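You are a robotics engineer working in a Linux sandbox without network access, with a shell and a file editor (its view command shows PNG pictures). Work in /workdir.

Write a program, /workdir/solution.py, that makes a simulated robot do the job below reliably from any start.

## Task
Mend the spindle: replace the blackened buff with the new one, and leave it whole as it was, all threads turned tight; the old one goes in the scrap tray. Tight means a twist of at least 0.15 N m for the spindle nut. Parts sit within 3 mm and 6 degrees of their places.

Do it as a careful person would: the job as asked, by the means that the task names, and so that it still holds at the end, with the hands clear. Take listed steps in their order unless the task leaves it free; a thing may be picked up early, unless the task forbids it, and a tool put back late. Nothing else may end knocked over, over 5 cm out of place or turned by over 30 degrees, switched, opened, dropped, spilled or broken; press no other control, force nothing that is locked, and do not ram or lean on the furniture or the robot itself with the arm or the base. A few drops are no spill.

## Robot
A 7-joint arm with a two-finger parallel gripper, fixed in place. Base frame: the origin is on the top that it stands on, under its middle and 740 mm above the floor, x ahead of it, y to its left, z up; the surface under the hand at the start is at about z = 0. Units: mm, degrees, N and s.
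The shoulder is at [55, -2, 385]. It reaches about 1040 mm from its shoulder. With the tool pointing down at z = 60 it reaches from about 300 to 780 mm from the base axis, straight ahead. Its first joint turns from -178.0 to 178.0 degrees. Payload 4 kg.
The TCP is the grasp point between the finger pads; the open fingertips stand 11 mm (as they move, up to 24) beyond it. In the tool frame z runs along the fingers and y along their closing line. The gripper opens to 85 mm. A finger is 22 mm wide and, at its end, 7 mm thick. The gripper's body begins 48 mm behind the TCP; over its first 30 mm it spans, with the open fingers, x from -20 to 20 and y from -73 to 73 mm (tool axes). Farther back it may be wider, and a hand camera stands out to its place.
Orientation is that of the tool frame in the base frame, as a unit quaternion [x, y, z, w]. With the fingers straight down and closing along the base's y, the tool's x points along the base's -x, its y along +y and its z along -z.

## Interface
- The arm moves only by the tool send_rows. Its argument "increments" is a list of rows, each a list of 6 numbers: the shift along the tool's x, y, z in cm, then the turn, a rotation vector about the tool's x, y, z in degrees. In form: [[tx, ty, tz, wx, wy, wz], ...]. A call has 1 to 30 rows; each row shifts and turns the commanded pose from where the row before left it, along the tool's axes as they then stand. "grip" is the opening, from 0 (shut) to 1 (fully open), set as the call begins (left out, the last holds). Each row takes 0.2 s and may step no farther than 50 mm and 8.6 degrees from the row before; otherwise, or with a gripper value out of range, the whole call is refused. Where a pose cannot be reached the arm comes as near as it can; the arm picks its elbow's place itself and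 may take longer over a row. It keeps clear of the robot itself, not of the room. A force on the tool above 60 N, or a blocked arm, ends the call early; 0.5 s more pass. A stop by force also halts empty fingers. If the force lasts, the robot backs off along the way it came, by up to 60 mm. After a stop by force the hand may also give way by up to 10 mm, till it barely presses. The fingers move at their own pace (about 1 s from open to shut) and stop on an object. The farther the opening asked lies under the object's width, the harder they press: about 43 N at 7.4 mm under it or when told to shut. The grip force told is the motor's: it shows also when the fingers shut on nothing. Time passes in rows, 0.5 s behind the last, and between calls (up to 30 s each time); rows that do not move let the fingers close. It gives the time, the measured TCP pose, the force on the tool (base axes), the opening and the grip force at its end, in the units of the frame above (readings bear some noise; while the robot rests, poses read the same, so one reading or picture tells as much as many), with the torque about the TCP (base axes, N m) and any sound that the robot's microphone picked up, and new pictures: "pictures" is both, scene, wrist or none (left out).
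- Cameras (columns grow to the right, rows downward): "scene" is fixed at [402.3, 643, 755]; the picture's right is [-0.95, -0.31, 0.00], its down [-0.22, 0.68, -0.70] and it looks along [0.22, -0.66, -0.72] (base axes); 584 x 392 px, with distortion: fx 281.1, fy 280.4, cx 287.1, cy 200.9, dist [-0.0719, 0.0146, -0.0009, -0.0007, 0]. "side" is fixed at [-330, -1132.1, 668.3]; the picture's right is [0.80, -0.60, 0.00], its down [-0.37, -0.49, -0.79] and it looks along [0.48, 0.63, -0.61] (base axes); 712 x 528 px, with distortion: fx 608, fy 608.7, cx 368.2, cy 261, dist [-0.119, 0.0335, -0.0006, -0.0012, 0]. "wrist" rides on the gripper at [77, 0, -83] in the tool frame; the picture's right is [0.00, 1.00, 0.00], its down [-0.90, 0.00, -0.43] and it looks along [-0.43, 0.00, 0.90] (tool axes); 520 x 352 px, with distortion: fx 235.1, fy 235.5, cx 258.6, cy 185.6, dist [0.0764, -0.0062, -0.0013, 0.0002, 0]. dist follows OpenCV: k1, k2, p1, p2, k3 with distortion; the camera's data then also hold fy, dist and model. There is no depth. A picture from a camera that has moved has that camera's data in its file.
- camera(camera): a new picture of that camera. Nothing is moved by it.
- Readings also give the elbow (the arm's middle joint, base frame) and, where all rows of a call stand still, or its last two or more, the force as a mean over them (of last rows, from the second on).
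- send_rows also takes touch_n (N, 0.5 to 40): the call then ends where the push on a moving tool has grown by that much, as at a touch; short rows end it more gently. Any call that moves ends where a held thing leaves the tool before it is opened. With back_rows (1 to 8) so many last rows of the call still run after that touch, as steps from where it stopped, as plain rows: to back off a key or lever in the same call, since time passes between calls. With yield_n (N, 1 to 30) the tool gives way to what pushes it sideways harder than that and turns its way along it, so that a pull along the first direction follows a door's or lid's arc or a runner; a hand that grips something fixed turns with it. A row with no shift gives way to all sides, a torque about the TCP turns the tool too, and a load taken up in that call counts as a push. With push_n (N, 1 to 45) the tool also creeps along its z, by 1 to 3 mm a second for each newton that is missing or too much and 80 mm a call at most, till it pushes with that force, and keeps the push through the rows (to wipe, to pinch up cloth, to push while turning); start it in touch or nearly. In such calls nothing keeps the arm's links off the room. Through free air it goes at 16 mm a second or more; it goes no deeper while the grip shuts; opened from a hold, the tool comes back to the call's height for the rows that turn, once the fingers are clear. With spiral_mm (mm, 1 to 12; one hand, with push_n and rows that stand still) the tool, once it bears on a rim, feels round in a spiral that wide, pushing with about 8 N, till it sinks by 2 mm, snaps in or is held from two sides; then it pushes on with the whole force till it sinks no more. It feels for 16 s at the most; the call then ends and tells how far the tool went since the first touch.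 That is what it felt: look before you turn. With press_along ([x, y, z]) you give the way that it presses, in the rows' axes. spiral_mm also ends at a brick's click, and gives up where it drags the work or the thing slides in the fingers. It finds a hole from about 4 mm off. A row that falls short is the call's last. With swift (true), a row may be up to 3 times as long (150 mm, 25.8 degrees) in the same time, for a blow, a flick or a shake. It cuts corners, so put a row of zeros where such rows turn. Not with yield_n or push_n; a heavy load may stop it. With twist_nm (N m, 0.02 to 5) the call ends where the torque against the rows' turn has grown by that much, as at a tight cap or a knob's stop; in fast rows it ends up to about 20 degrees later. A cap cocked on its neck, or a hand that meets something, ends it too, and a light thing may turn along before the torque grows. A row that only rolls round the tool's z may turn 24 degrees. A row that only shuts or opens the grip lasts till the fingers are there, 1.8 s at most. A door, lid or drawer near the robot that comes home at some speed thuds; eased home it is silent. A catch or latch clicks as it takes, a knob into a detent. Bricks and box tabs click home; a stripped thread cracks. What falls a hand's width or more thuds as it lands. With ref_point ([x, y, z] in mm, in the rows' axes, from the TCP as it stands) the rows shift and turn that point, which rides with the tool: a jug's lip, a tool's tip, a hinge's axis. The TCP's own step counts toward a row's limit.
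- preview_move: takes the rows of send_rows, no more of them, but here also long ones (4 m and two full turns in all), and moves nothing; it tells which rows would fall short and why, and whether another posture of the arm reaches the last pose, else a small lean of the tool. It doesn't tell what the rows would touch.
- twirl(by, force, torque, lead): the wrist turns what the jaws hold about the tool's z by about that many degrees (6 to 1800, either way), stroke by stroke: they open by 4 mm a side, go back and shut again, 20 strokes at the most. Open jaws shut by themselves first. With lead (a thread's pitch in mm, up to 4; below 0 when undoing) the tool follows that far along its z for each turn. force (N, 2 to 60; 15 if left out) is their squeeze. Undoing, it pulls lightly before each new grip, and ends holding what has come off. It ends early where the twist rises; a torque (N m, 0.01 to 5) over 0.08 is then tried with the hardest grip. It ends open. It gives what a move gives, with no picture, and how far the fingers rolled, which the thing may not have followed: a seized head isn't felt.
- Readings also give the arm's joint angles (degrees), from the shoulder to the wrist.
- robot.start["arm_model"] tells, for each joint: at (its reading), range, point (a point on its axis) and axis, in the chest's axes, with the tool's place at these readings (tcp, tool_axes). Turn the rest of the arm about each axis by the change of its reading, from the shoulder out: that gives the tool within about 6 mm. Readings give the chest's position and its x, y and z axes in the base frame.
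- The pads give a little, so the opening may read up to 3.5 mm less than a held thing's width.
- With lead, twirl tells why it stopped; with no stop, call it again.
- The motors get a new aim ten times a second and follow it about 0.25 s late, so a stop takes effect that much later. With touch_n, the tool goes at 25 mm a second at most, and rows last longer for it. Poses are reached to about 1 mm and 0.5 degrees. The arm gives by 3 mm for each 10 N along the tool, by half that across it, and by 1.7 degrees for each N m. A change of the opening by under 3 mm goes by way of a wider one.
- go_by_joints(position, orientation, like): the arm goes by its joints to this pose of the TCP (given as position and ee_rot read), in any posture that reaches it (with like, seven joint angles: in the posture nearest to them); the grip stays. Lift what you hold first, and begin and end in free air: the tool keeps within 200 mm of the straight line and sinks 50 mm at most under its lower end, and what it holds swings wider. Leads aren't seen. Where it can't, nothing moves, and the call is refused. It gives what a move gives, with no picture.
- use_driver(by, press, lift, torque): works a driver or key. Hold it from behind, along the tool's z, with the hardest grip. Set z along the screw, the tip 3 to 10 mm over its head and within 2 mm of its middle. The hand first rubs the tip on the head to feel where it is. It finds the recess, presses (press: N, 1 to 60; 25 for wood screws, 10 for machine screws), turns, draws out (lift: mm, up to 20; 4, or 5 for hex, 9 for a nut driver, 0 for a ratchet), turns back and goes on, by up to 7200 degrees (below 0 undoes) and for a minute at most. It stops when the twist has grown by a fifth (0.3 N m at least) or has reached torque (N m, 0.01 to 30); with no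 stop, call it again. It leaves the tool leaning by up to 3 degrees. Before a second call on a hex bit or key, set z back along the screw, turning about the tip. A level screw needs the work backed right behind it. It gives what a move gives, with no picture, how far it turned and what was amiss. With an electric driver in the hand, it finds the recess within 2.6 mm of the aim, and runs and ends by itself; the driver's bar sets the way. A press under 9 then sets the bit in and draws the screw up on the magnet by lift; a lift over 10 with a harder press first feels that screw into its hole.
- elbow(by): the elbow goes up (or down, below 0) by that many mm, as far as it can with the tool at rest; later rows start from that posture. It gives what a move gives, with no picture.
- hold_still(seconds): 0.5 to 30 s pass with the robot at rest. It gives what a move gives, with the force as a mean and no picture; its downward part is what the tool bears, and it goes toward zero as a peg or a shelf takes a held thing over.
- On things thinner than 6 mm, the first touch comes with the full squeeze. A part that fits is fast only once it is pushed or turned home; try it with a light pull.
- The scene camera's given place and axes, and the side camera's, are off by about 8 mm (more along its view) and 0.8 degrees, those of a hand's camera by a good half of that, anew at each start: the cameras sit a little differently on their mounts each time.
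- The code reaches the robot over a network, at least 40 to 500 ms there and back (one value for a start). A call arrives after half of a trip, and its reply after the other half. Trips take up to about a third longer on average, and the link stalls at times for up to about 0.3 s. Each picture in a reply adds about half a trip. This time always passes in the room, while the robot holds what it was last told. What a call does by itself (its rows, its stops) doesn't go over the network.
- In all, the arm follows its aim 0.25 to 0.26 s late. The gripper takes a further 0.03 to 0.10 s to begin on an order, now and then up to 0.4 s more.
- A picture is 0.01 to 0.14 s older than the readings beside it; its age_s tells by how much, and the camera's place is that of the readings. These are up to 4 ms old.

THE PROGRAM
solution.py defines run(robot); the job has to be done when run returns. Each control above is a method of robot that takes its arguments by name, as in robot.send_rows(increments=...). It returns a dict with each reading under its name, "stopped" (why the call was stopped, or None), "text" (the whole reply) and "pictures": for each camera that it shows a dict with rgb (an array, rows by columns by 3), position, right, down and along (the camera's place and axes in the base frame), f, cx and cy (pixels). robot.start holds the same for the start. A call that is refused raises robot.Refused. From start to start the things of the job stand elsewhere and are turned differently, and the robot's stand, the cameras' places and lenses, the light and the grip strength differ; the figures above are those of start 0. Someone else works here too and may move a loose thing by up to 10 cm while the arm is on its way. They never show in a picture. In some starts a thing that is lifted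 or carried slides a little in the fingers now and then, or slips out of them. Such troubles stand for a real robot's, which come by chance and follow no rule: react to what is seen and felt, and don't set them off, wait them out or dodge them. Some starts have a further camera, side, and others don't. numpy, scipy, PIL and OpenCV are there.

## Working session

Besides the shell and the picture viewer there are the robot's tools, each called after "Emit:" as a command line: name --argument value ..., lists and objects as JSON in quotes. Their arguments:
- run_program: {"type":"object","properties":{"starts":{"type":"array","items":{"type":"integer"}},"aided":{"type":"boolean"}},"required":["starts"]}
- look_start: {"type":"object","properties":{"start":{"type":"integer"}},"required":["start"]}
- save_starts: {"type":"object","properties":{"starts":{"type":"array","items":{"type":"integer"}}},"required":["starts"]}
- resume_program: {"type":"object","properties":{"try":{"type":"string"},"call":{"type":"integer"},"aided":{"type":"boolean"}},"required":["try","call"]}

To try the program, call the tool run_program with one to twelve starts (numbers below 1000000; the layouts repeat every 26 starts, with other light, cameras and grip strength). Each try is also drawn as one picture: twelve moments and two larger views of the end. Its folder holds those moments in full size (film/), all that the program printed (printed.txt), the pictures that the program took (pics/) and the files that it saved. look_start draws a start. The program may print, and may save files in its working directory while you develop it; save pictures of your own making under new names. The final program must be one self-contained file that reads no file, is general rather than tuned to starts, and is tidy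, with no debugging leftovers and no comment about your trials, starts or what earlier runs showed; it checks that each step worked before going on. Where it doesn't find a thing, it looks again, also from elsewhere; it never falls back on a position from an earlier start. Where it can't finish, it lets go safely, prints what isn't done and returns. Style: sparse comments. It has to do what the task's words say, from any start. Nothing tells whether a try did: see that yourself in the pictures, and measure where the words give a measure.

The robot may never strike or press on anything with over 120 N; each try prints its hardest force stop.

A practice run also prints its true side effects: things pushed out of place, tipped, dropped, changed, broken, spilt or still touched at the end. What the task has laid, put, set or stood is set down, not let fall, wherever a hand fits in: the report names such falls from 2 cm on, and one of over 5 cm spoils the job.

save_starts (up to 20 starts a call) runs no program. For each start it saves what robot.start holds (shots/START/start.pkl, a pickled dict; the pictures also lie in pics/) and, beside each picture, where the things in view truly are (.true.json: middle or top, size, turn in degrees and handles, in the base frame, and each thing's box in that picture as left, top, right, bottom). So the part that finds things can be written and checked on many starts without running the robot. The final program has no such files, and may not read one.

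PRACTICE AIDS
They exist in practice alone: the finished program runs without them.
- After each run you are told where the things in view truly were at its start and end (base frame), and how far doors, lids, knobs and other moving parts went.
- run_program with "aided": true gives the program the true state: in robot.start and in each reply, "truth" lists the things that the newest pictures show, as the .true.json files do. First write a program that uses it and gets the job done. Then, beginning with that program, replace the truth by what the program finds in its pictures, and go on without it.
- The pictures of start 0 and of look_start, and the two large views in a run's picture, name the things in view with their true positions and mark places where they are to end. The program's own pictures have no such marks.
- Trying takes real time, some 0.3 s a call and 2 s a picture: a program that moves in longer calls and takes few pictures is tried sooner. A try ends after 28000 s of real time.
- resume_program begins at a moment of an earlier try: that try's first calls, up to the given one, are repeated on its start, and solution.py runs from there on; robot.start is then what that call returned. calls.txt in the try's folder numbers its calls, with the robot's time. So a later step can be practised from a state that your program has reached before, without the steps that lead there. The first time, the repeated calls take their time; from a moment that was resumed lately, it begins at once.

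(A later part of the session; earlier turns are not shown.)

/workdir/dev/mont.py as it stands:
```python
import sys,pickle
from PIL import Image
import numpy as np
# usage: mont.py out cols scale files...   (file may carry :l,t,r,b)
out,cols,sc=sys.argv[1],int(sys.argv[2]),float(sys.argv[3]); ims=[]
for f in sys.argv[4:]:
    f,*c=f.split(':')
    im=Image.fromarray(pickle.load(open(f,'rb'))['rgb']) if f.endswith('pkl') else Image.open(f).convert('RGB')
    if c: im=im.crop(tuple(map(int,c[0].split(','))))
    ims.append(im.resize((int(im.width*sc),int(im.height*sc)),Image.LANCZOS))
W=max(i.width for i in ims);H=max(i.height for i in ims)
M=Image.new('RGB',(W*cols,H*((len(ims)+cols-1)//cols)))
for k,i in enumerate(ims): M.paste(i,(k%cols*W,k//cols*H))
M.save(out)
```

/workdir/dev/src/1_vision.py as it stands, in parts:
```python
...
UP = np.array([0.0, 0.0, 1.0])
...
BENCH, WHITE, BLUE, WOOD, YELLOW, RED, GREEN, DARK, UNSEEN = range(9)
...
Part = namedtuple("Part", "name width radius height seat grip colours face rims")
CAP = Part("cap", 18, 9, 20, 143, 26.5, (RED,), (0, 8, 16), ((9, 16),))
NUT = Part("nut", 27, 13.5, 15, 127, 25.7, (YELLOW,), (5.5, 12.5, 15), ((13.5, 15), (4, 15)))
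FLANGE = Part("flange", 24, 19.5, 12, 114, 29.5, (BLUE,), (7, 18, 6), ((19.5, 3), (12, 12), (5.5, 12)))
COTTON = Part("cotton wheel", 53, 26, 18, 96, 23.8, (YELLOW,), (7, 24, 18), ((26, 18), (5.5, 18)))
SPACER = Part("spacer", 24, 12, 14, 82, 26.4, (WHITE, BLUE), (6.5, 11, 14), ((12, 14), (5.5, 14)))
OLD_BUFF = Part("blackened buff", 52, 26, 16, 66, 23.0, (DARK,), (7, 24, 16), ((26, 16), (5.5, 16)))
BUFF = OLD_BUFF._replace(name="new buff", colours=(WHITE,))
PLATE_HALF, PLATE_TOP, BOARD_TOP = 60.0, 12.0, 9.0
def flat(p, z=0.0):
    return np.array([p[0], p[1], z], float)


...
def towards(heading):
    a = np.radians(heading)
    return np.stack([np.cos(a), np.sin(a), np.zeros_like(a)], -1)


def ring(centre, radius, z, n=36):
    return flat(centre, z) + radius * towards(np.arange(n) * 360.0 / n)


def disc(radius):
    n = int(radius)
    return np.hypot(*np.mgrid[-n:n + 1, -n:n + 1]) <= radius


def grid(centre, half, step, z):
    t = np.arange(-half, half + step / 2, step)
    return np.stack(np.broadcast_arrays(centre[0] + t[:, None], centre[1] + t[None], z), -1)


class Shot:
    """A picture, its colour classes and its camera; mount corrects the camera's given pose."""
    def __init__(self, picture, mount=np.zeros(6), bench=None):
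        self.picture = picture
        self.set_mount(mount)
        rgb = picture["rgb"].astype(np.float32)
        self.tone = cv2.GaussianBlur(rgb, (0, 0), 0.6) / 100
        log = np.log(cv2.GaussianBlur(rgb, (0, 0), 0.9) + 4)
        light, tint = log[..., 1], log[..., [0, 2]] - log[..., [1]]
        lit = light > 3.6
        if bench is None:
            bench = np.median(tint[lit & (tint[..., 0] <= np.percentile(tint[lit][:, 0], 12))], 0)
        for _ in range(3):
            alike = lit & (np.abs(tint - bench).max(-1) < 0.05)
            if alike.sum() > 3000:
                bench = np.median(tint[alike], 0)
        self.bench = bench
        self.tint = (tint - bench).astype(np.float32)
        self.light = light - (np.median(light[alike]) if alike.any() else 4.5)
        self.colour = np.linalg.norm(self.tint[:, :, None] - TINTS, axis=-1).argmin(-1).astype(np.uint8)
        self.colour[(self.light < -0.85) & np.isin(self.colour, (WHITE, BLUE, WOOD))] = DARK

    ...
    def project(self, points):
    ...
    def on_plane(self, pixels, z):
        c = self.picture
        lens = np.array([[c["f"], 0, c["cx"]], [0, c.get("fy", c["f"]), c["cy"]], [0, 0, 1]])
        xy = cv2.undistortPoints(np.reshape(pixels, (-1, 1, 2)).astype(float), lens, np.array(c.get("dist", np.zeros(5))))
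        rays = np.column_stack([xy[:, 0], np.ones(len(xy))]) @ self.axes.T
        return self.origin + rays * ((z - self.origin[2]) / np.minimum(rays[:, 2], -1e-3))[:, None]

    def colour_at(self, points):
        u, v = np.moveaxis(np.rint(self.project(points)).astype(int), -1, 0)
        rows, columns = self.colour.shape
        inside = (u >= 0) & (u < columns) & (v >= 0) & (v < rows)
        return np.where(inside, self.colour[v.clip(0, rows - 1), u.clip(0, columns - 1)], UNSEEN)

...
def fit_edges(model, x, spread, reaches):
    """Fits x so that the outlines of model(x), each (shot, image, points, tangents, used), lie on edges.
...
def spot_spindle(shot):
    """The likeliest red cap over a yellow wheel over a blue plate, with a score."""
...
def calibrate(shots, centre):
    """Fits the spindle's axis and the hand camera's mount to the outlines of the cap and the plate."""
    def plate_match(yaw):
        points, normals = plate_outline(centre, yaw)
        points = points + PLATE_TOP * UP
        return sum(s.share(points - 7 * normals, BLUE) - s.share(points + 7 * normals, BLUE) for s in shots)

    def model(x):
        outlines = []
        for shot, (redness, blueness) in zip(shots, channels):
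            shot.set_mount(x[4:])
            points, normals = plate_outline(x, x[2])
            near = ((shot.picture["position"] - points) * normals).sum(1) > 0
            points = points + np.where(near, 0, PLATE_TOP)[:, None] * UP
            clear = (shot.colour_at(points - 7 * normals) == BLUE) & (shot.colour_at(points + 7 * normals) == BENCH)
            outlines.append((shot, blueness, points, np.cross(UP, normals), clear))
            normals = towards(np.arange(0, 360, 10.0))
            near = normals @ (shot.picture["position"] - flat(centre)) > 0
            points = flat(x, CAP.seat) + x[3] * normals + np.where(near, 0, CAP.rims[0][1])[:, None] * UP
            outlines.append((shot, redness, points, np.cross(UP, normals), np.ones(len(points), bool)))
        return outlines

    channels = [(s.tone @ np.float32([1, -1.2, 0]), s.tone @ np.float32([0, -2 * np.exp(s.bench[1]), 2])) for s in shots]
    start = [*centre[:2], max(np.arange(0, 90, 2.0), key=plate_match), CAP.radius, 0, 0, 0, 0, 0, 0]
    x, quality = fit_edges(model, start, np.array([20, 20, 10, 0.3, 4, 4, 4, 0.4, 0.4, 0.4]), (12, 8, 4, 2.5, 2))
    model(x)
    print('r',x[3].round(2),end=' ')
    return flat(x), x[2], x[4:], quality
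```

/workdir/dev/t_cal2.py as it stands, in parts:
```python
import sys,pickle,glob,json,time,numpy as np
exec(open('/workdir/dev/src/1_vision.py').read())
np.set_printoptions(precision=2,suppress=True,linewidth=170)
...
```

```bash
cd /workdir/dev && sed -i "/print('r',x\[3\]/d" src/1_vision.py && cat > src/2_find.py <<'E'


Pose = namedtuple("Pose", "base axis")
GROUNDS = {BENCH: 0.0, WOOD: BOARD_TOP, BLUE: PLATE_TOP, RED: 4.0}


def rim_outlines(shot, part, pose):
    """The part's top rims; for the cap, whose top is a cone, its outline."""
    across = np.cross(pose.axis, pose.base - shot.origin)
    across /= np.linalg.norm(across)
    outlines = []
    for radius, height in part.rims:
        turns = towards(np.linspace(0, 360, int(12 + 1.5 * radius), endpoint=False))
        normals = turns[:, :1] * across + turns[:, 1:2] * np.cross(pose.axis, across)
        heights = np.full(len(turns), float(height))
        if part is CAP:
            heights[turns[:, 1] > 0] = 0
        points = pose.base + radius * normals + heights[:, None] * pose.axis
        image = shot.redness if part is CAP else shot.tone
        outlines.append((shot, image, points, np.cross(pose.axis, normals), np.ones(len(points), bool)))
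    return outlines


def fit_part(shot, part, base, level):
    """Fits an upright part's pose; unless the ground is level, its height and lean are left open."""
    def pose(x):
        axis = Rotation.from_rotvec([x[3], x[4], 0], degrees=True).apply(UP)
        return Pose(x[:3] + part.height * (UP - axis), axis)

    spread = np.array([10, 10, 0.03, 0.03, 0.03] if level else [10, 10, 2, 6, 6])
    x, quality = fit_edges(lambda x: rim_outlines(shot, part, pose(x)), [*base, 0, 0], spread,
                           (3, 2) if level else (7, 5, 3, 2))
    return pose(x), quality


def candidates(shot, part, near, reach):
    """Places where a patch of the part's colour and size shows, as (score, underside), best first."""
    inner, outer, height = part.face
    step = 1.5
    cells = grid(near, reach + 45, step, height)
    mask = np.isin(shot.colour_at(cells), part.colours).astype(np.float32)
    t = np.arange(-30, 31) * step
    r = np.hypot(t[:, None], t[None])
    face, around = (r >= inner) & (r <= outer), (r >= part.radius + 6) & (r <= part.radius + 11)
    score = cv2.filter2D(mask, -1, face / face.sum() - around / around.sum())
    peaks = (score == ndimage.maximum_filter(score, 15)) & (score > 0.4)
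    peaks &= np.linalg.norm(cells[..., :2] - near[:2], axis=-1) <= reach
    return [(score[tuple(i)], flat(cells[tuple(i)])) for i in np.argwhere(peaks)[np.argsort(-score[peaks])]]


def find_part(shot, part, near, reach, allowed=lambda p: True):
    best, top = None, 1.15
    for score, place in [c for c in candidates(shot, part, near, reach) if allowed(c[1])][:4]:
        around = shot.colour_at(ring(place, part.radius + 9, 5))
        ground = max(GROUNDS, key=lambda c: (around == c).sum())
        place = flat(shot.on_plane(shot.project(place + part.face[2] * UP), GROUNDS[ground] + part.face[2])[0],
                     GROUNDS[ground])
        pose, quality = fit_part(shot, part, place, True)
        if quality < 0.75 and part.radius > 15:
            pose, quality = max((pose, quality), fit_part(shot, part, place, False), key=lambda f: f[1])
        if quality > 0.5 and score + quality > top:
            best, top = pose, score + quality
    return best


def find_tray(shot):
    """The middle of the largest red square that shows whole, or None."""
    mask = cv2.morphologyEx((shot.colour == RED).astype(np.uint8), cv2.MORPH_OPEN, np.ones((3, 3)))
    for outline in sorted(cv2.findContours(mask, cv2.RETR_EXTERNAL, cv2.CHAIN_APPROX_NONE)[0], key=len)[::-1][:3]:
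        middle, size, _ = cv2.minAreaRect(shot.on_plane(outline, 28)[:, :2].astype(np.float32))
        if 112 < min(size) and max(size) < 155:
            return flat(middle)
    return None


def orientation(heading, tilt=0.0):
    """Tool axes with x along the heading and the fingers leaning from straight down toward it."""
    ahead, t = towards(heading), np.radians(tilt)
    x, z = np.cos(t) * ahead + np.sin(t) * UP, np.sin(t) * ahead - np.cos(t) * UP
    return np.column_stack([x, np.cross(z, x), z])


def fingertip(gap):
    """How far the fingertips stand beyond the TCP."""
    return np.sqrt(56.8 ** 2 - (gap / 2 - 5.4) ** 2) - 32


HAND = np.vstack([[(x, y, z) for x in (-20, 20) for y, z in ((-60, -15), (60, -15), (-73, -48), (73, -48))],
                  [(x, y, z) for x, z in ((55, -62), (100, -75), (100, -110)) for y in (-40, 0, 40)],
                  *[ring((0, 0), r, z, 10) for r, z in ((42, -85), (48, -140), (55, -200), (60, -260), (65, -320))]])


class Worktop:
    """A map from above: the bare bench, its edge, and what stands tall."""

    STEP, HALF = 4.0, 560

    def __init__(self, shots, spindle):
        self.spindle = spindle
        self.cells = grid(spindle, self.HALF, self.STEP, 0.0)
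        seen = np.array([shot.colour_at(self.cells) for shot in shots])
        bare, wood = (seen == BENCH).any(0), (seen == WOOD).any(0)
        pale = ndimage.binary_opening((seen == WHITE).any(0) & ~bare & ~wood, disc(2))
        labels, count = ndimage.label(ndimage.binary_closing(pale, disc(1)))
        tall = np.zeros(bare.shape, np.uint8)
        for i in range(1, count + 1):
            if (labels == i).sum() * self.STEP ** 2 > 75 ** 2:
                cv2.fillConvexPoly(tall, cv2.convexHull(np.argwhere(labels == i)[:, ::-1].astype(np.int32)), 1)
        dark = ndimage.binary_opening(np.isin(seen, (DARK, UNSEEN)).all(0) & (seen == DARK).any(0), disc(8))
        self.bare = ~ndimage.binary_opening(~bare, disc(1)) & (tall == 0)
        self.from_tall = self.distance(tall == 0) - self.distance(tall == 1)
        self.from_edge = self.distance(~dark)

    def distance(self, mask):
        return ndimage.distance_transform_edt(mask) * self.STEP if not mask.all() else np.full(mask.shape, 1e3)

    def at(self, layer, points):
        index = np.rint((np.asarray(points)[..., :2] - self.cells[0, 0, :2]) / self.STEP).astype(int)
        index = index.clip(0, len(layer) - 1)
        return layer[index[..., 0], index[..., 1]]

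    def within(self, centre, radius):
        return np.linalg.norm(self.cells[..., :2] - centre[:2], axis=-1) < radius

    def clearance(self, p, axes, with_spindle=True):
        """How far the hand stays from the leaflet, which leans back, and from the spindle."""
        points = p + HAND @ axes.T
        room = np.where(points[:, 2] < 290, self.at(self.from_tall, points) + 0.45 * points[:, 2], 1e3)
        if with_spindle:
            stack = np.where(points[:, 2] < 125, 26, 14)
            room = np.minimum(room, np.maximum(np.linalg.norm(points[:, :2] - self.spindle[:2], axis=1) - stack,
                                               points[:, 2] - 165))
        return min(room.min(), points[:, 2].min())

    def spots(self, part, others):
        """Free places for the part, best first; others are the (place, radius) of what lies about."""
        free = self.bare.copy()
        for place, radius in others:
            free &= ~self.within(place, radius)
        room = self.distance(free) - part.radius
        away = np.linalg.norm(self.cells - self.spindle, axis=-1)
        reach = np.linalg.norm(self.cells, axis=-1)
        cost = (away + 8 * np.maximum(40 - room, 0) + 4 * np.maximum(135 - away, 0)
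                + 4 * np.maximum(90 - self.from_tall, 0) + 2 * np.maximum(100 - self.from_edge, 0))
        usable = ((room > 24) & (away > 112) & (self.from_tall > 60) & (self.from_edge > 45)
                  & (reach > 340) & (reach < 745))
        for spot in self.cells[usable][np.argsort(cost[usable])]:
            if self.at(self.from_tall, np.linspace(self.spindle, spot, 12)).min() > 40:
                yield spot
E
python3 - <<'E'
s=open('/workdir/dev/src/1_vision.py').read()
s=s.replace("""        log = np.log(cv2.GaussianBlur(rgb, (0, 0), 0.9) + 4)
""","""        self.redness = self.tone @ np.float32([1, -1.2, 0])
        log = np.log(cv2.GaussianBlur(rgb, (0, 0), 0.9) + 4)
""")
s=s.replace("for shot, (redness, blueness) in zip(shots, channels):","for shot, blueness in zip(shots, blues):").replace("(shot, redness, points","(shot, shot.redness, points")
s=s.replace("channels = [(s.tone @ np.float32([1, -1.2, 0]), s.tone @ np.float32([0, -2 * np.exp(s.bench[1]), 2])) for s in shots]","blues = [s.tone @ np.float32([0, -2 * np.exp(s.bench[1]), 2]) for s in shots]")
s=s.replace('CAP = Part("cap", 18, 9, 20, 143, 26.5, (RED,), (0, 8, 16), ((9, 16),))','CAP = Part("cap", 18, 9, 20, 143, 26.5, (RED,), (0, 8, 12), ((8.8, 16),))')
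open('/workdir/dev/src/1_vision.py','w').write(s)
E
cat > t_map.py <<'E'
import sys,pickle,glob,json,time,numpy as np
exec(open('/workdir/dev/src/1_vision.py').read()+open('/workdir/dev/src/2_find.py').read())
np.set_printoptions(precision=1,suppress=True,linewidth=170)
ims=[]
for d in sorted(glob.glob('/workdir/runs/010*')):
    P=[pickle.load(open(f'{d}/v{i}.pkl','rb')) for i in range(5)]; T=P[4]['truth']
    shots=[Shot(p) for p in P]; c=np.mean([spot_spindle(s)[1] for s in shots[3:]],0)
    S,yaw,m,q=calibrate(shots,c); t0=time.time(); W=Worktop(shots,S)
    tr=[find_tray(s) for s in shots]
    bs=[find_part(s,BUFF,S,480,lambda p:W.at(W.from_tall,p)>10) for s in shots]
    print(d[-7:],'tray',[None if t is None else (t-T['worn tray']['top'])[:2].round().tolist() for t in tr],'buff',T['buff']['tilt'],[None if b is None else (b.base+8*b.axis-T['buff']['centre']).round().tolist() for b in bs],f'{time.time()-t0:.1f}')
    im=np.zeros(W.bare.shape+(3,),np.uint8)+90; im[W.bare]=(60,140,60); im[W.from_tall<0]=230; im[W.from_edge==0]=20
    others=[]
    for k,part in enumerate((BUFF,CAP,NUT,FLANGE,COTTON,SPACER)):
        p=next(W.spots(part,others),None)
        if p is None: print('none',part.name); continue
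        others.append((p,part.radius)); im[W.within(p,part.radius)]=[(255,255,255),(255,0,0),(255,200,0),(80,80,255),(200,160,0),(180,180,180)][k]
    ims.append(cv2.resize(im[20:-20,20:-20],(390,390),interpolation=cv2.INTER_NEAREST))
cv2.imwrite('/tmp/a.png',np.vstack([np.hstack(ims[i:i+4]) for i in (0,4,8)])[...,::-1])
E
python3 t_map.py
```

```text
_start0 tray [None, [-0.0, 1.0], None, [1.0, 5.0], None] buff 18 [[1.0, -3.0, 5.0], [1.0, -4.0, 8.0], [2.0, -8.0, 9.0], [3.0, -5.0, 7.0], [-3.0, -7.0, 9.0]] 3.4
_start1 tray [None, [-1.0, -0.0], None, [-5.0, -2.0], [-1.0, -4.0]] buff 0 [[-1.0, -0.0, 0.0], [-4.0, -4.0, -9.0], [3.0, 6.0, 8.0], [-1.0, 6.0, 7.0], [6.0, 3.0, 10.0]] 2.8
start11 tray [None, [-0.0, 0.0], None, [0.0, 3.0], [-0.0, 3.0]] buff 13 [[-6.0, -11.0, 14.0], [-7.0, -14.0, 17.0], None, None, None] 2.1
start13 tray [None, [-1.0, 1.0], None, None, [-5.0, 4.0]] buff 0 [[1.0, 0.0, 0.0], [1.0, 0.0, 0.0], [-1.0, -6.0, 5.0], [1.0, -8.0, 9.0], [-7.0, -10.0, 11.0]] 2.3
start14 tray [None, [0.0, 1.0], None, None, [-4.0, 2.0]] buff 0 [[0.0, 0.0, 0.0], [0.0, 1.0, 0.0], [-4.0, -8.0, 11.0], [1.0, -4.0, 10.0], [-7.0, -3.0, 9.0]] 2.2
start18 tray [None, [-0.0, 0.0], None, None, None] buff 0 [[0.0, 0.0, 0.0], [0.0, 0.0, 0.0], [6.0, 6.0, 7.0], [3.0, 7.0, 7.0], [8.0, 2.0, 7.0]] 2.5
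start20 tray [None, [-0.0, 0.0], None, None, [-2.0, 4.0]] buff 0 [[-1.0, -0.0, 0.0], [-0.0, -0.0, 0.0], [-5.0, -5.0, 9.0], [-2.0, -2.0, 10.0], [-1.0, 1.0, 0.0]] 1.6
start21 tray [None, [-0.0, 1.0], None, [-4.0, -0.0], [-1.0, -1.0]] buff 0 [[1.0, 0.0, 0.0], [-0.0, -0.0, 0.0], [7.0, 4.0, 9.0], [3.0, 4.0, 9.0], [10.0, -1.0, 10.0]] 2.0
start24 tray [None, [-0.0, 0.0], None, [-6.0, -0.0], None] buff 0 [[0.0, 1.0, 0.0], [-0.0, 0.0, 0.0], [-1.0, 7.0, 9.0], [-4.0, 5.0, 7.0], [1.0, 3.0, 9.0]] 3.4
start25 tray [None, [1.0, 1.0], None, [2.0, 5.0], None] buff 0 [[1.0, -1.0, 0.0], [0.0, -0.0, 0.0], [-1.0, -8.0, 9.0], [2.0, -5.0, 9.0], [-5.0, -6.0, 10.0]] 2.3
_start5 tray [None, [-0.0, 1.0], None, [1.0, 5.0], [1.0, 13.0]] buff 0 [[-0.0, 0.0, 0.0], [-0.0, 1.0, 0.0], [-0.0, 1.0, 0.0], [0.0, -6.0, 8.0], [-2.0, 1.0, 0.0]] 1.8
_start8 tray [None, [-0.0, 0.0], None, [-0.0, 2.0], [-2.0, 4.0]] buff 0 [[-0.0, -0.0, 0.0], [0.0, -0.0, 0.0], [-5.0, -3.0, 9.0], None, [-7.0, 0.0, 7.0]] 1.8
```

View /tmp/a.png

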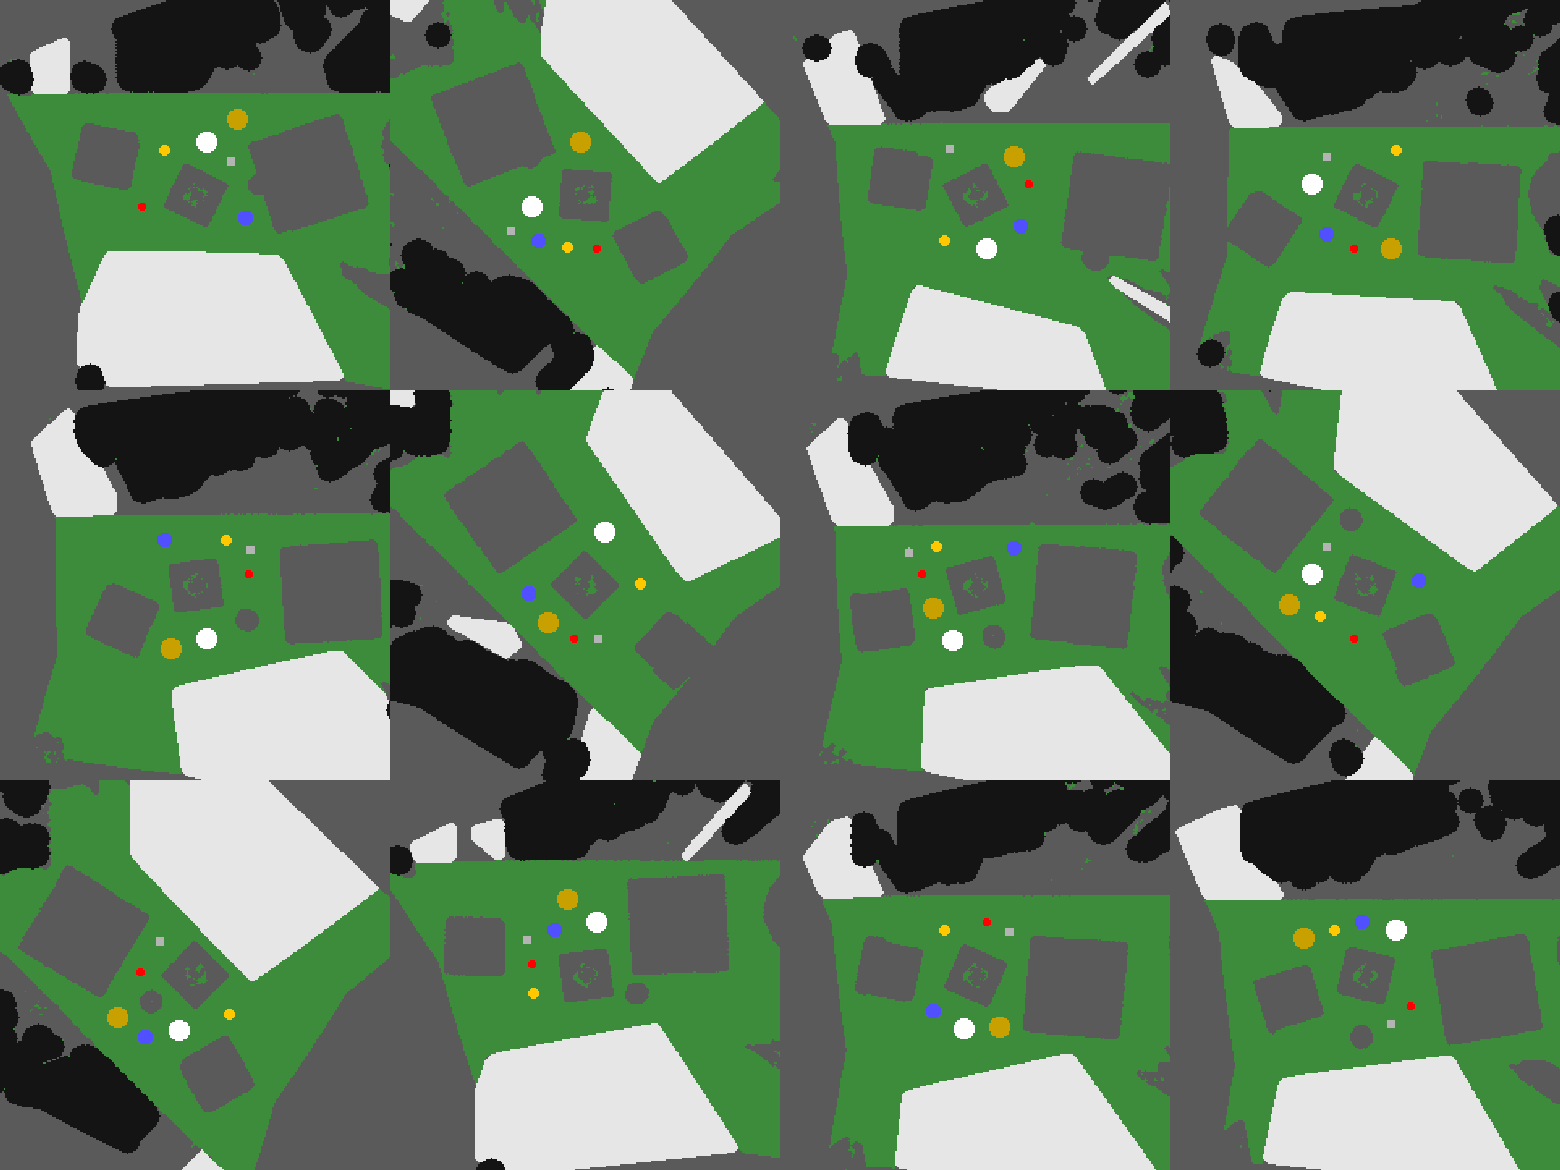

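```bash
cd /workdir/dev && cat > t_rim.py <<'E'
import sys,pickle,glob,json,time,numpy as np
exec(open('/workdir/dev/src/1_vision.py').read()+open('/workdir/dev/src/2_find.py').read())
np.set_printoptions(precision=2,suppress=True,linewidth=170)
def cal(d):
    P=[pickle.load(open(f'{d}/v{i}.pkl','rb')) for i in range(5)]
    shots=[Shot(p) for p in P]; c=np.mean([spot_spindle(s)[1] for s in shots[3:]],0)
    return shots,calibrate(shots,c),P[4]['truth']
def multi(shots,part,base):
    n=len(part.rims)
    def model(x):
        p=part._replace(rims=tuple((x[2+i],x[2+n+i]) for i in range(n)))
        out=[]
        for s in shots:
            for (r,h),(r0,h0) in zip(p.rims,part.rims):
                N=towards(np.linspace(0,360,40,endpoint=False)); out.append((s,s.tone,flat(x,base[2]+h)+r*N,np.cross(UP,N),np.ones(40,bool)))
        return out
    x,q=fit_edges(model,[*base[:2],*[r[0] for r in part.rims],*[r[1] for r in part.rims]],np.array([10,10]+[2]*n+[2]*n),(3,2,2,2))
    print(part.name,x[:2]-base[:2],'r',x[2:2+n],'h',x[2+n:],round(q,2))
for n in (13,14,18,20,21,24,25,5):
    shots,(S,y,m,q),T=cal(f'/workdir/runs/010_start{n}'); b=np.array(T['buff']['centre'],float)-8*UP
    multi(shots,BUFF,b)
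shots,(S,y,m,q),T=cal('/workdir/runs/010_start0')
L=lambda f:Shot(pickle.load(open(f'/workdir/runs/{f}.pkl','rb')),m)
A=[L(f) for f in ('007_start0/p_clamp flange','007_start0/p_stitched cotton wheel','007_start0/s_wheel spacer','008_start0/t0','008_start0/t1','008_start0/n0','007_start0/p_spindle nut','007_start0/p_wheel spacer','008_start0/p_new','008_start0/h_new')]
for part,c,idx in ((NUT,(10,-530),(0,1,2,5,6)),(FLANGE,(0,-580),(0,1,2,4)),(COTTON,(-9,-646),(1,2,3,4)),(SPACER,(240,-469),(2,7,8)),(CAP,(20,-480),(2,3,5,9))):
    ps=[find_part(A[i],part,flat(c),30) for i in idx]; print(part.name,[None if p is None else (p.base-flat(c)).round(1).tolist() for p in ps])
    if part is not CAP: multi([A[i] for i in idx],part,[p for p in ps if p][0].base*[1,1,0])
E
python3 t_rim.py
```

```text
new buff [0.85 0.91] r [27.05  5.47] h [14.6  15.57] 0.9
new buff [0.7  2.22] r [27.35  5.37] h [12.37 13.79] 1.0
new buff [-0.98 -0.61] r [27.16  5.34] h [13.22 14.46] 0.99
new buff [0.16 0.39] r [27.23  5.44] h [12.99 14.23] 0.96
new buff [-1.42 -0.33] r [27.23  5.62] h [12.69 13.97] 0.98
new buff [ 0.4  -0.68] r [27.26  5.23] h [12.58 13.85] 0.98
new buff [0.45 0.29] r [27.28  5.44] h [12.77 14.27] 1.0
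new buff [0.05 1.9 ] r [27.16  5.21] h [13.29 14.67] 0.98
nut [[-0.0, -0.1, 0.0], [-0.3, -10.0, 0.0], [-0.6, -0.5, 0.0], [-0.8, -0.9, 0.0], [-0.2, -0.7, 0.0]]
nut [-0.1  -0.64] r [13.55  4.23] h [15.82 15.75] 1.0
flange [[1.1, 0.3, 0.0], [2.4, 0.0, -2.9], [8.7, -4.1, 16.7], [7.6, 0.1, 12.1]]
flange [-0.68 -0.52] r [20.68 11.48  6.05] h [ 2.29 12.7  12.42] 0.82
cotton wheel [[0.1, -3.9, 5.7], [5.6, -0.2, 9.9], [2.9, 1.9, 7.3], [4.7, 2.5, 6.5]]
cotton wheel [-0.62  3.47] r [27.13  5.31] h [16.76 18.12] 0.97
spacer [[0.1, -0.9, -0.0], [-0.1, -0.5, -0.0], [0.4, -0.5, 0.0]]
spacer [-0.    0.29] r [11.92  5.45] h [14.19 13.74] 0.99
cap [[-0.5, -0.0, -0.0], [-1.0, 0.3, -0.0], [-0.7, -0.9, -0.0], [-0.8, -1.1, 0.0]]
```

```bash
cd /workdir/dev && python3 - <<'E'
s=open('src/1_vision.py').read()
s=s.replace("((13.5, 15), (4, 15))","((13.5, 15.4), (4.2, 15.4))").replace("((19.5, 3), (12, 12), (5.5, 12))","((20.3, 2.5), (11.7, 12.3), (5.8, 12.3))")
s=s.replace('53, 26, 18, 96, 23.8, (YELLOW,), (7, 24, 18), ((26, 18), (5.5, 18))','53, 27, 18, 96, 23.8, (YELLOW,), (7, 24, 18), ((27.1, 16.8), (5.3, 18))')
s=s.replace('52, 26, 16, 66, 23.0, (DARK,), (7, 24, 16), ((26, 16), (5.5, 16))','52, 27, 16, 66, 23.0, (DARK,), (7, 24, 14), ((27.2, 13), (5.4, 14.3))')
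s=s.replace('"flange", 24, 19.5,','"flange", 24, 20,')
s=s.replace("""    def colour_at(self, points):""","""    def hide(self, points):
        outline = cv2.convexHull(np.rint(self.project(points)).astype(np.int32))
        cv2.fillConvexPoly(self.colour, outline, UNSEEN)

    def colour_at(self, points):""")
open('src/1_vision.py','w').write(s)
s=open('src/2_find.py').read()
s=s.replace("""HAND = np.vstack""","""def finger_corners(gap, side):
    half, tip = gap / 2, fingertip(gap) + 4
    section = ((half - 4, tip), (half + 13, tip), (half + 45, -25), (half + 45, -55), (half - 12, -55))
    return np.array([(x, side * y, z) for x in (-16, 16) for y, z in section])


HAND = np.vstack""")
s=s.replace("""        dark = ndimage.binary_opening(np.isin(seen, (DARK, UNSEEN)).all(0) & (seen == DARK).any(0), disc(8))
        self.bare = ~ndimage.binary_opening(~bare, disc(1)) & (tall == 0)
""","""        self.bare = ndimage.binary_opening(~ndimage.binary_opening(~bare, disc(1)), disc(2)) & (tall == 0)
        labels = ndimage.label(self.bare)[0]
        bench = hull(labels == np.bincount(labels[labels > 0]).argmax())
        tall &= ~hull(~bench) | True
""").replace("self.from_edge = self.distance(~dark)","self.from_edge = self.distance(bench)")
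s=s.replace("        tall &= ~hull(~bench) | True\n","")
s=s.replace("""        tall = np.zeros(bare.shape, np.uint8)
""","""        tall = np.zeros(bare.shape, bool)
""").replace("cv2.fillConvexPoly(tall, cv2.convexHull(np.argwhere(labels == i)[:, ::-1].astype(np.int32)), 1)","tall |= hull(labels == i)")
s=s.replace("& (tall == 0)","& ~tall").replace("self.distance(tall == 0) - self.distance(tall == 1)","self.distance(~tall) - self.distance(tall)")
s=s.replace("""class Worktop:""","""def hull(mask):
    outline = cv2.convexHull(np.argwhere(mask)[:, ::-1].astype(np.int32))
    return cv2.fillConvexPoly(np.zeros(mask.shape, np.uint8), outline, 1) > 0


class Worktop:""")
s=s.replace("""        if quality < 0.75 and part.radius > 15:
            pose, quality = max((pose, quality), fit_part(shot, part, place, False), key=lambda f: f[1])
""","""        if quality < 0.8 and part.radius > 15:
            leaning, better = fit_part(shot, part, place, False)
            if better > quality + 0.15:
                pose, quality = leaning, better
""")
open('src/2_find.py','w').write(s)
s=open('t_map.py').read()
s=s.replace("t0=time.time(); W=","t0=time.time()\n    for sh,p in zip(shots,P):\n        for side in (-1,1): sh.hide(p['p']+finger_corners(p['gap'],side)@p['R'].T)\n    W=")
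open('t_map.py','w').write(s)
E
python3 t_map.py; python3 t_rim.py | tail -9 | grep -v ' r '; cat > t_h.py <<'E'
import sys,pickle,glob,json,time,numpy as np
exec(open('/workdir/dev/src/1_vision.py').read()+open('/workdir/dev/src/2_find.py').read())
COL=np.array([(60,140,60),(255,255,255),(80,80,255),(200,150,100),(255,220,0),(255,0,0),(0,255,0),(0,0,0),(255,0,255)],np.uint8)
ims=[]
for f in ('010_start8/v0','010_start24/v2','010_start1/v3','007_start0/p_clamp flange','007_start0/p_wheel spacer','007_start0/h_stitched cotton wheel'):
    p=pickle.load(open(f'/workdir/runs/{f}.pkl','rb')); sh=Shot(p)
    for side in (-1,1): sh.hide(p['p']+finger_corners(p['gap'],side)@p['R'].T)
    ims.append((COL[sh.colour]*.6+p['rgb']*.4).astype(np.uint8))
cv2.imwrite('/tmp/b.png',np.vstack([np.hstack(ims[i:i+3]) for i in (0,3)])[...,::-1])
E
python3 t_h.py; python3 mont.py /tmp/a.png 1 .6 /tmp/a.png
```

```text
_start0 tray [None, [-0.0, 1.0], None, None, None] buff 18 [[1.0, 0.0, -7.0], [0.0, 2.0, -5.0], [0.0, 1.0, -0.0], [-0.0, 1.0, -1.0], [-0.0, 0.0, 0.0]] 1.7
_start1 tray [None, [-1.0, -0.0], None, [-5.0, -2.0], [-1.0, -4.0]] buff 0 [[-1.0, -1.0, -0.0], [-1.0, -1.0, -0.0], [-6.0, -8.0, -9.0], [-2.0, -2.0, -1.0], [-1.0, -1.0, 1.0]] 1.4
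start11 tray [None, [-0.0, 0.0], None, [0.0, 3.0], [-0.0, 3.0]] buff 13 [[0.0, -0.0, 1.0], [-1.0, -1.0, 3.0], None, None, None] 1.2
start13 tray [None, [-1.0, 1.0], None, None, [-5.0, 4.0]] buff 0 [[1.0, 1.0, -0.0], [1.0, 2.0, -0.0], [1.0, 3.0, 0.0], [1.0, 2.0, -0.0], [1.0, 3.0, 0.0]] 1.8
start14 tray [None, [0.0, 1.0], None, None, [-4.0, 3.0]] buff 0 [[1.0, 1.0, -0.0], [1.0, 2.0, -0.0], [0.0, 2.0, 0.0], [1.0, 2.0, 0.0], [0.0, 2.0, 0.0]] 1.5
start18 tray [None, [-0.0, 0.0], None, None, None] buff 0 [[-1.0, -0.0, -0.0], [-1.0, -1.0, -0.0], [-2.0, -1.0, 0.0], [-1.0, -1.0, -0.0], [-1.0, -1.0, 0.0]] 1.4
start20 tray [None, [-0.0, 0.0], None, None, [-2.0, 4.0]] buff 0 [[-0.0, -0.0, -0.0], [0.0, 0.0, -0.0], [0.0, 0.0, 0.0], [-0.0, 1.0, -0.0], [0.0, 1.0, 0.0]] 1.7
start21 tray [None, [-0.0, 1.0], None, [-4.0, -0.0], [-1.0, -1.0]] buff 0 [[0.0, 0.0, -0.0], [-1.0, -1.0, 0.0], [-1.0, -0.0, -0.0], [-1.0, -0.0, 0.0], [-1.0, -1.0, 1.0]] 1.2
start24 tray [None, [-0.0, 0.0], None, None, None] buff 0 [[0.0, 0.0, -0.0], [0.0, -1.0, -0.0], [0.0, -0.0, 0.0], [0.0, -1.0, 0.0], [0.0, -1.0, 0.0]] 1.3
start25 tray [None, [1.0, 1.0], None, None, None] buff 0 [[1.0, -0.0, -0.0], [0.0, 0.0, 0.0], [0.0, 0.0, 0.0], [1.0, 0.0, -0.0], [0.0, 1.0, -0.0]] 2.0
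_start5 tray [None, [-0.0, 1.0], None, [1.0, 5.0], [1.0, 13.0]] buff 0 [[-0.0, 1.0, -0.0], [-0.0, 2.0, -0.0], [0.0, 3.0, 0.0], [0.0, 2.0, -0.0], None] 1.3
_start8 tray [None, [-0.0, 0.0], None, [-0.0, 2.0], [-2.0, 4.0]] buff 0 [[0.0, -0.0, -0.0], [1.0, 0.0, -0.0], [1.0, -0.0, -0.0], None, [1.0, 0.0, -0.0]] 1.5
nut [[-0.0, -0.4, 0.0], [-0.5, -10.4, 0.0], [-0.4, -0.6, 0.0], [-0.5, -0.8, 0.0], [-0.1, -0.8, 0.0]]
flange [[1.1, -0.2, -0.0], [0.5, -0.4, 0.0], [0.6, -0.7, 0.0], [-0.2, -0.1, 0.0]]
cotton wheel [[-0.3, -0.7, 0.0], [-0.2, -0.6, 0.0], [-0.6, -0.1, -0.0], [-0.9, -0.2, 0.2]]
spacer [[0.1, -0.9, -0.0], [-0.1, -0.5, -0.0], [0.4, -0.5, 0.0]]
cap [[-0.5, -0.0, -0.0], [-1.0, 0.3, -0.0], [-0.7, -0.9, -0.0], [-0.8, -1.1, 0.0]]
```

View /tmp/a.png

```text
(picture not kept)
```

View /tmp/b.png

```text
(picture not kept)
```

```bash
cd /workdir/dev; ls src; grep -n "finger_corners" -A4 src/2_find.py | head; grep -n '^FLANGE' src/1_vision.py; grep -h "heard\|out of reach" /workdir/runs/00[3-9]_start0/printed.txt | cut -c1-330 | head -8; grep -h -o "stopped in row [0-9]*: .*" /workdir/runs/00[3-9]_start0/printed.txt | sed 's/row [0-9]*/row N/' | cut -c1-150 | sort | uniq -c | sort -rn | head; head -5 /workdir/runs/009_start0/calls.txt; ls /workdir/runs/009_start0
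```

```text
1_vision.py
2_find.py
90:def finger_corners(gap, side):
91-    half, tip = gap / 2, fingertip(gap) + 4
92-    section = ((half - 4, tip), (half + 13, tip), (half + 45, -25), (half + 45, -55), (half - 12, -55))
93-    return np.array([(x, side * y, z) for x in (-16, 16) for y, z in section])
94-
21:FLANGE = Part("flange", 24, 20, 12, 114, 29.5, (BLUE,), (7, 18, 6), ((20.3, 2.5), (11.7, 12.3), (5.8, 12.3)))
move t 17.6 p [ 113.2 -498.5  210.2] z [ 0.22 -0.96 -0.18] F [0.3, 0.2, 0.1] M [0.01, 0.01, 0.0] gap 84.8 0.0 stop None {'out of reach, approached as far as the arm can': 'row 3 (row 3: joint 4 at its end (1 is at the shoulder); short by 10.0 mm and 0.0 degrees)', "joints allow a turn about the tool's z of": [290.0, -110.0]}
move t 18.5 p [ 113.2 -499.2  209.3] z [ 0.22 -0.96 -0.18] F [0.5, 0.3, 0.3] M [-0.01, 0.02, 0.03] gap 84.8 0.1 stop None {'out of reach, approached as far as the arm can': 'row 1 (row 1: joint 4 at its end (1 is at the shoulder); short by 6.0 mm and 8.0 degrees)', "joints allow a turn about the tool's z of": [290.0, -110.0]}
move t 31.7 p [ 130.5 -565.7  174.6] z [-0.01  0.   -1.  ] F [-0.2, -0.3, 0.7] M [0.04, 0.01, 0.01] gap 17.3 43.0 stop None {'mean force': [0.0, 0.5, 0.06], "joints allow a turn about the tool's z of": [350.0, -30.0], 'heard': 'pop'}
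move 8.3 p [ 130.2 -566.5  182.1] e [ 0.2 -0.5  0.1] [ 0.1  0.2 -0.1] F [-0.4 -0.6 -0.3] M [-0.01, 0.02, -0.03] g 17.0 42.9  {'heard': 'pop'}
move 8.0 p [ 130.7 -566.7  181.9] e [ 0.7 -0.7 -0.1] [-0.   0.2  0. ] F [-0.1  0.5 -0.7] M [0.01, -0.01, 0.01] g 17.3 43.0  {'heard': 'pop'}
spiral 535.1 p [ 129.9 -566.3  171.5] e [  1.5   2.3 -11.3] [-0.5 -0.8  0.6] F [1.  0.9 8.2] M [0.01, -0.04, 0.01] g 17.1 43.0 stopped in row 3: it sank and bears again, or is held from two sides;  {'the tool went since the first touch': [1.5, 2.5, -11.1], 'heard': 'snap'}
move 539.6 p [ 129.8 -566.4  175.8] e [-0.1 -0.1  0.3] [0. 0. 0.] F [-0.1  0.2  0.1] M [0.03, -0.01, -0.02] g 17.1 42.4  {'heard': 'pop'}
     14 stopped in row N: the force on the tool changed by as much as was aske 
      4 stopped in row N: it sank and bears again, or is held from two sides; the commanded pose is now the measured one
      3 stopped in row N: the force on the tool changed by as much as was ask 
      2 stopped in row N: the force on the tool changed by as much as was asked; the commanded pose now lies on the row's line, as far along as the tool got {
      1 stopped in row N: the torque grew by the amount asked; the commanded  
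      1 stopped in row N: it sank and bears again, or is held from two sides;  {'the tool went since the first touch': [3.5, -0.4, -58.5]}
      1 stopped in row N: it sank and bears again, or is held from two sides;  {'the tool went since the first touch': [2.4, -0.3, -30.3]}
      1 stopped in row N: it sank and bears again, or is held from two sides;  {'the tool went since the first touch': [1.5, 2.5, -11.1], 'heard': 'snap'}
      1 stopped in row N: it sank and bears again, or is held from two sides;  {'the tool went since the first touch': [-0.1, 0.3, -0.3]}
1 3.4 s send_rows
2 4.9 s send_rows
3 6.5 s send_rows
4 8.0 s send_rows
5 9.0 s send_rows
calls.txt
end.pkl
film
film.png
i_cap.pkl
j_cap.pkl
k_cap.pkl
n0.pkl
pics
printed.txt
solution.py
x.pkl
```

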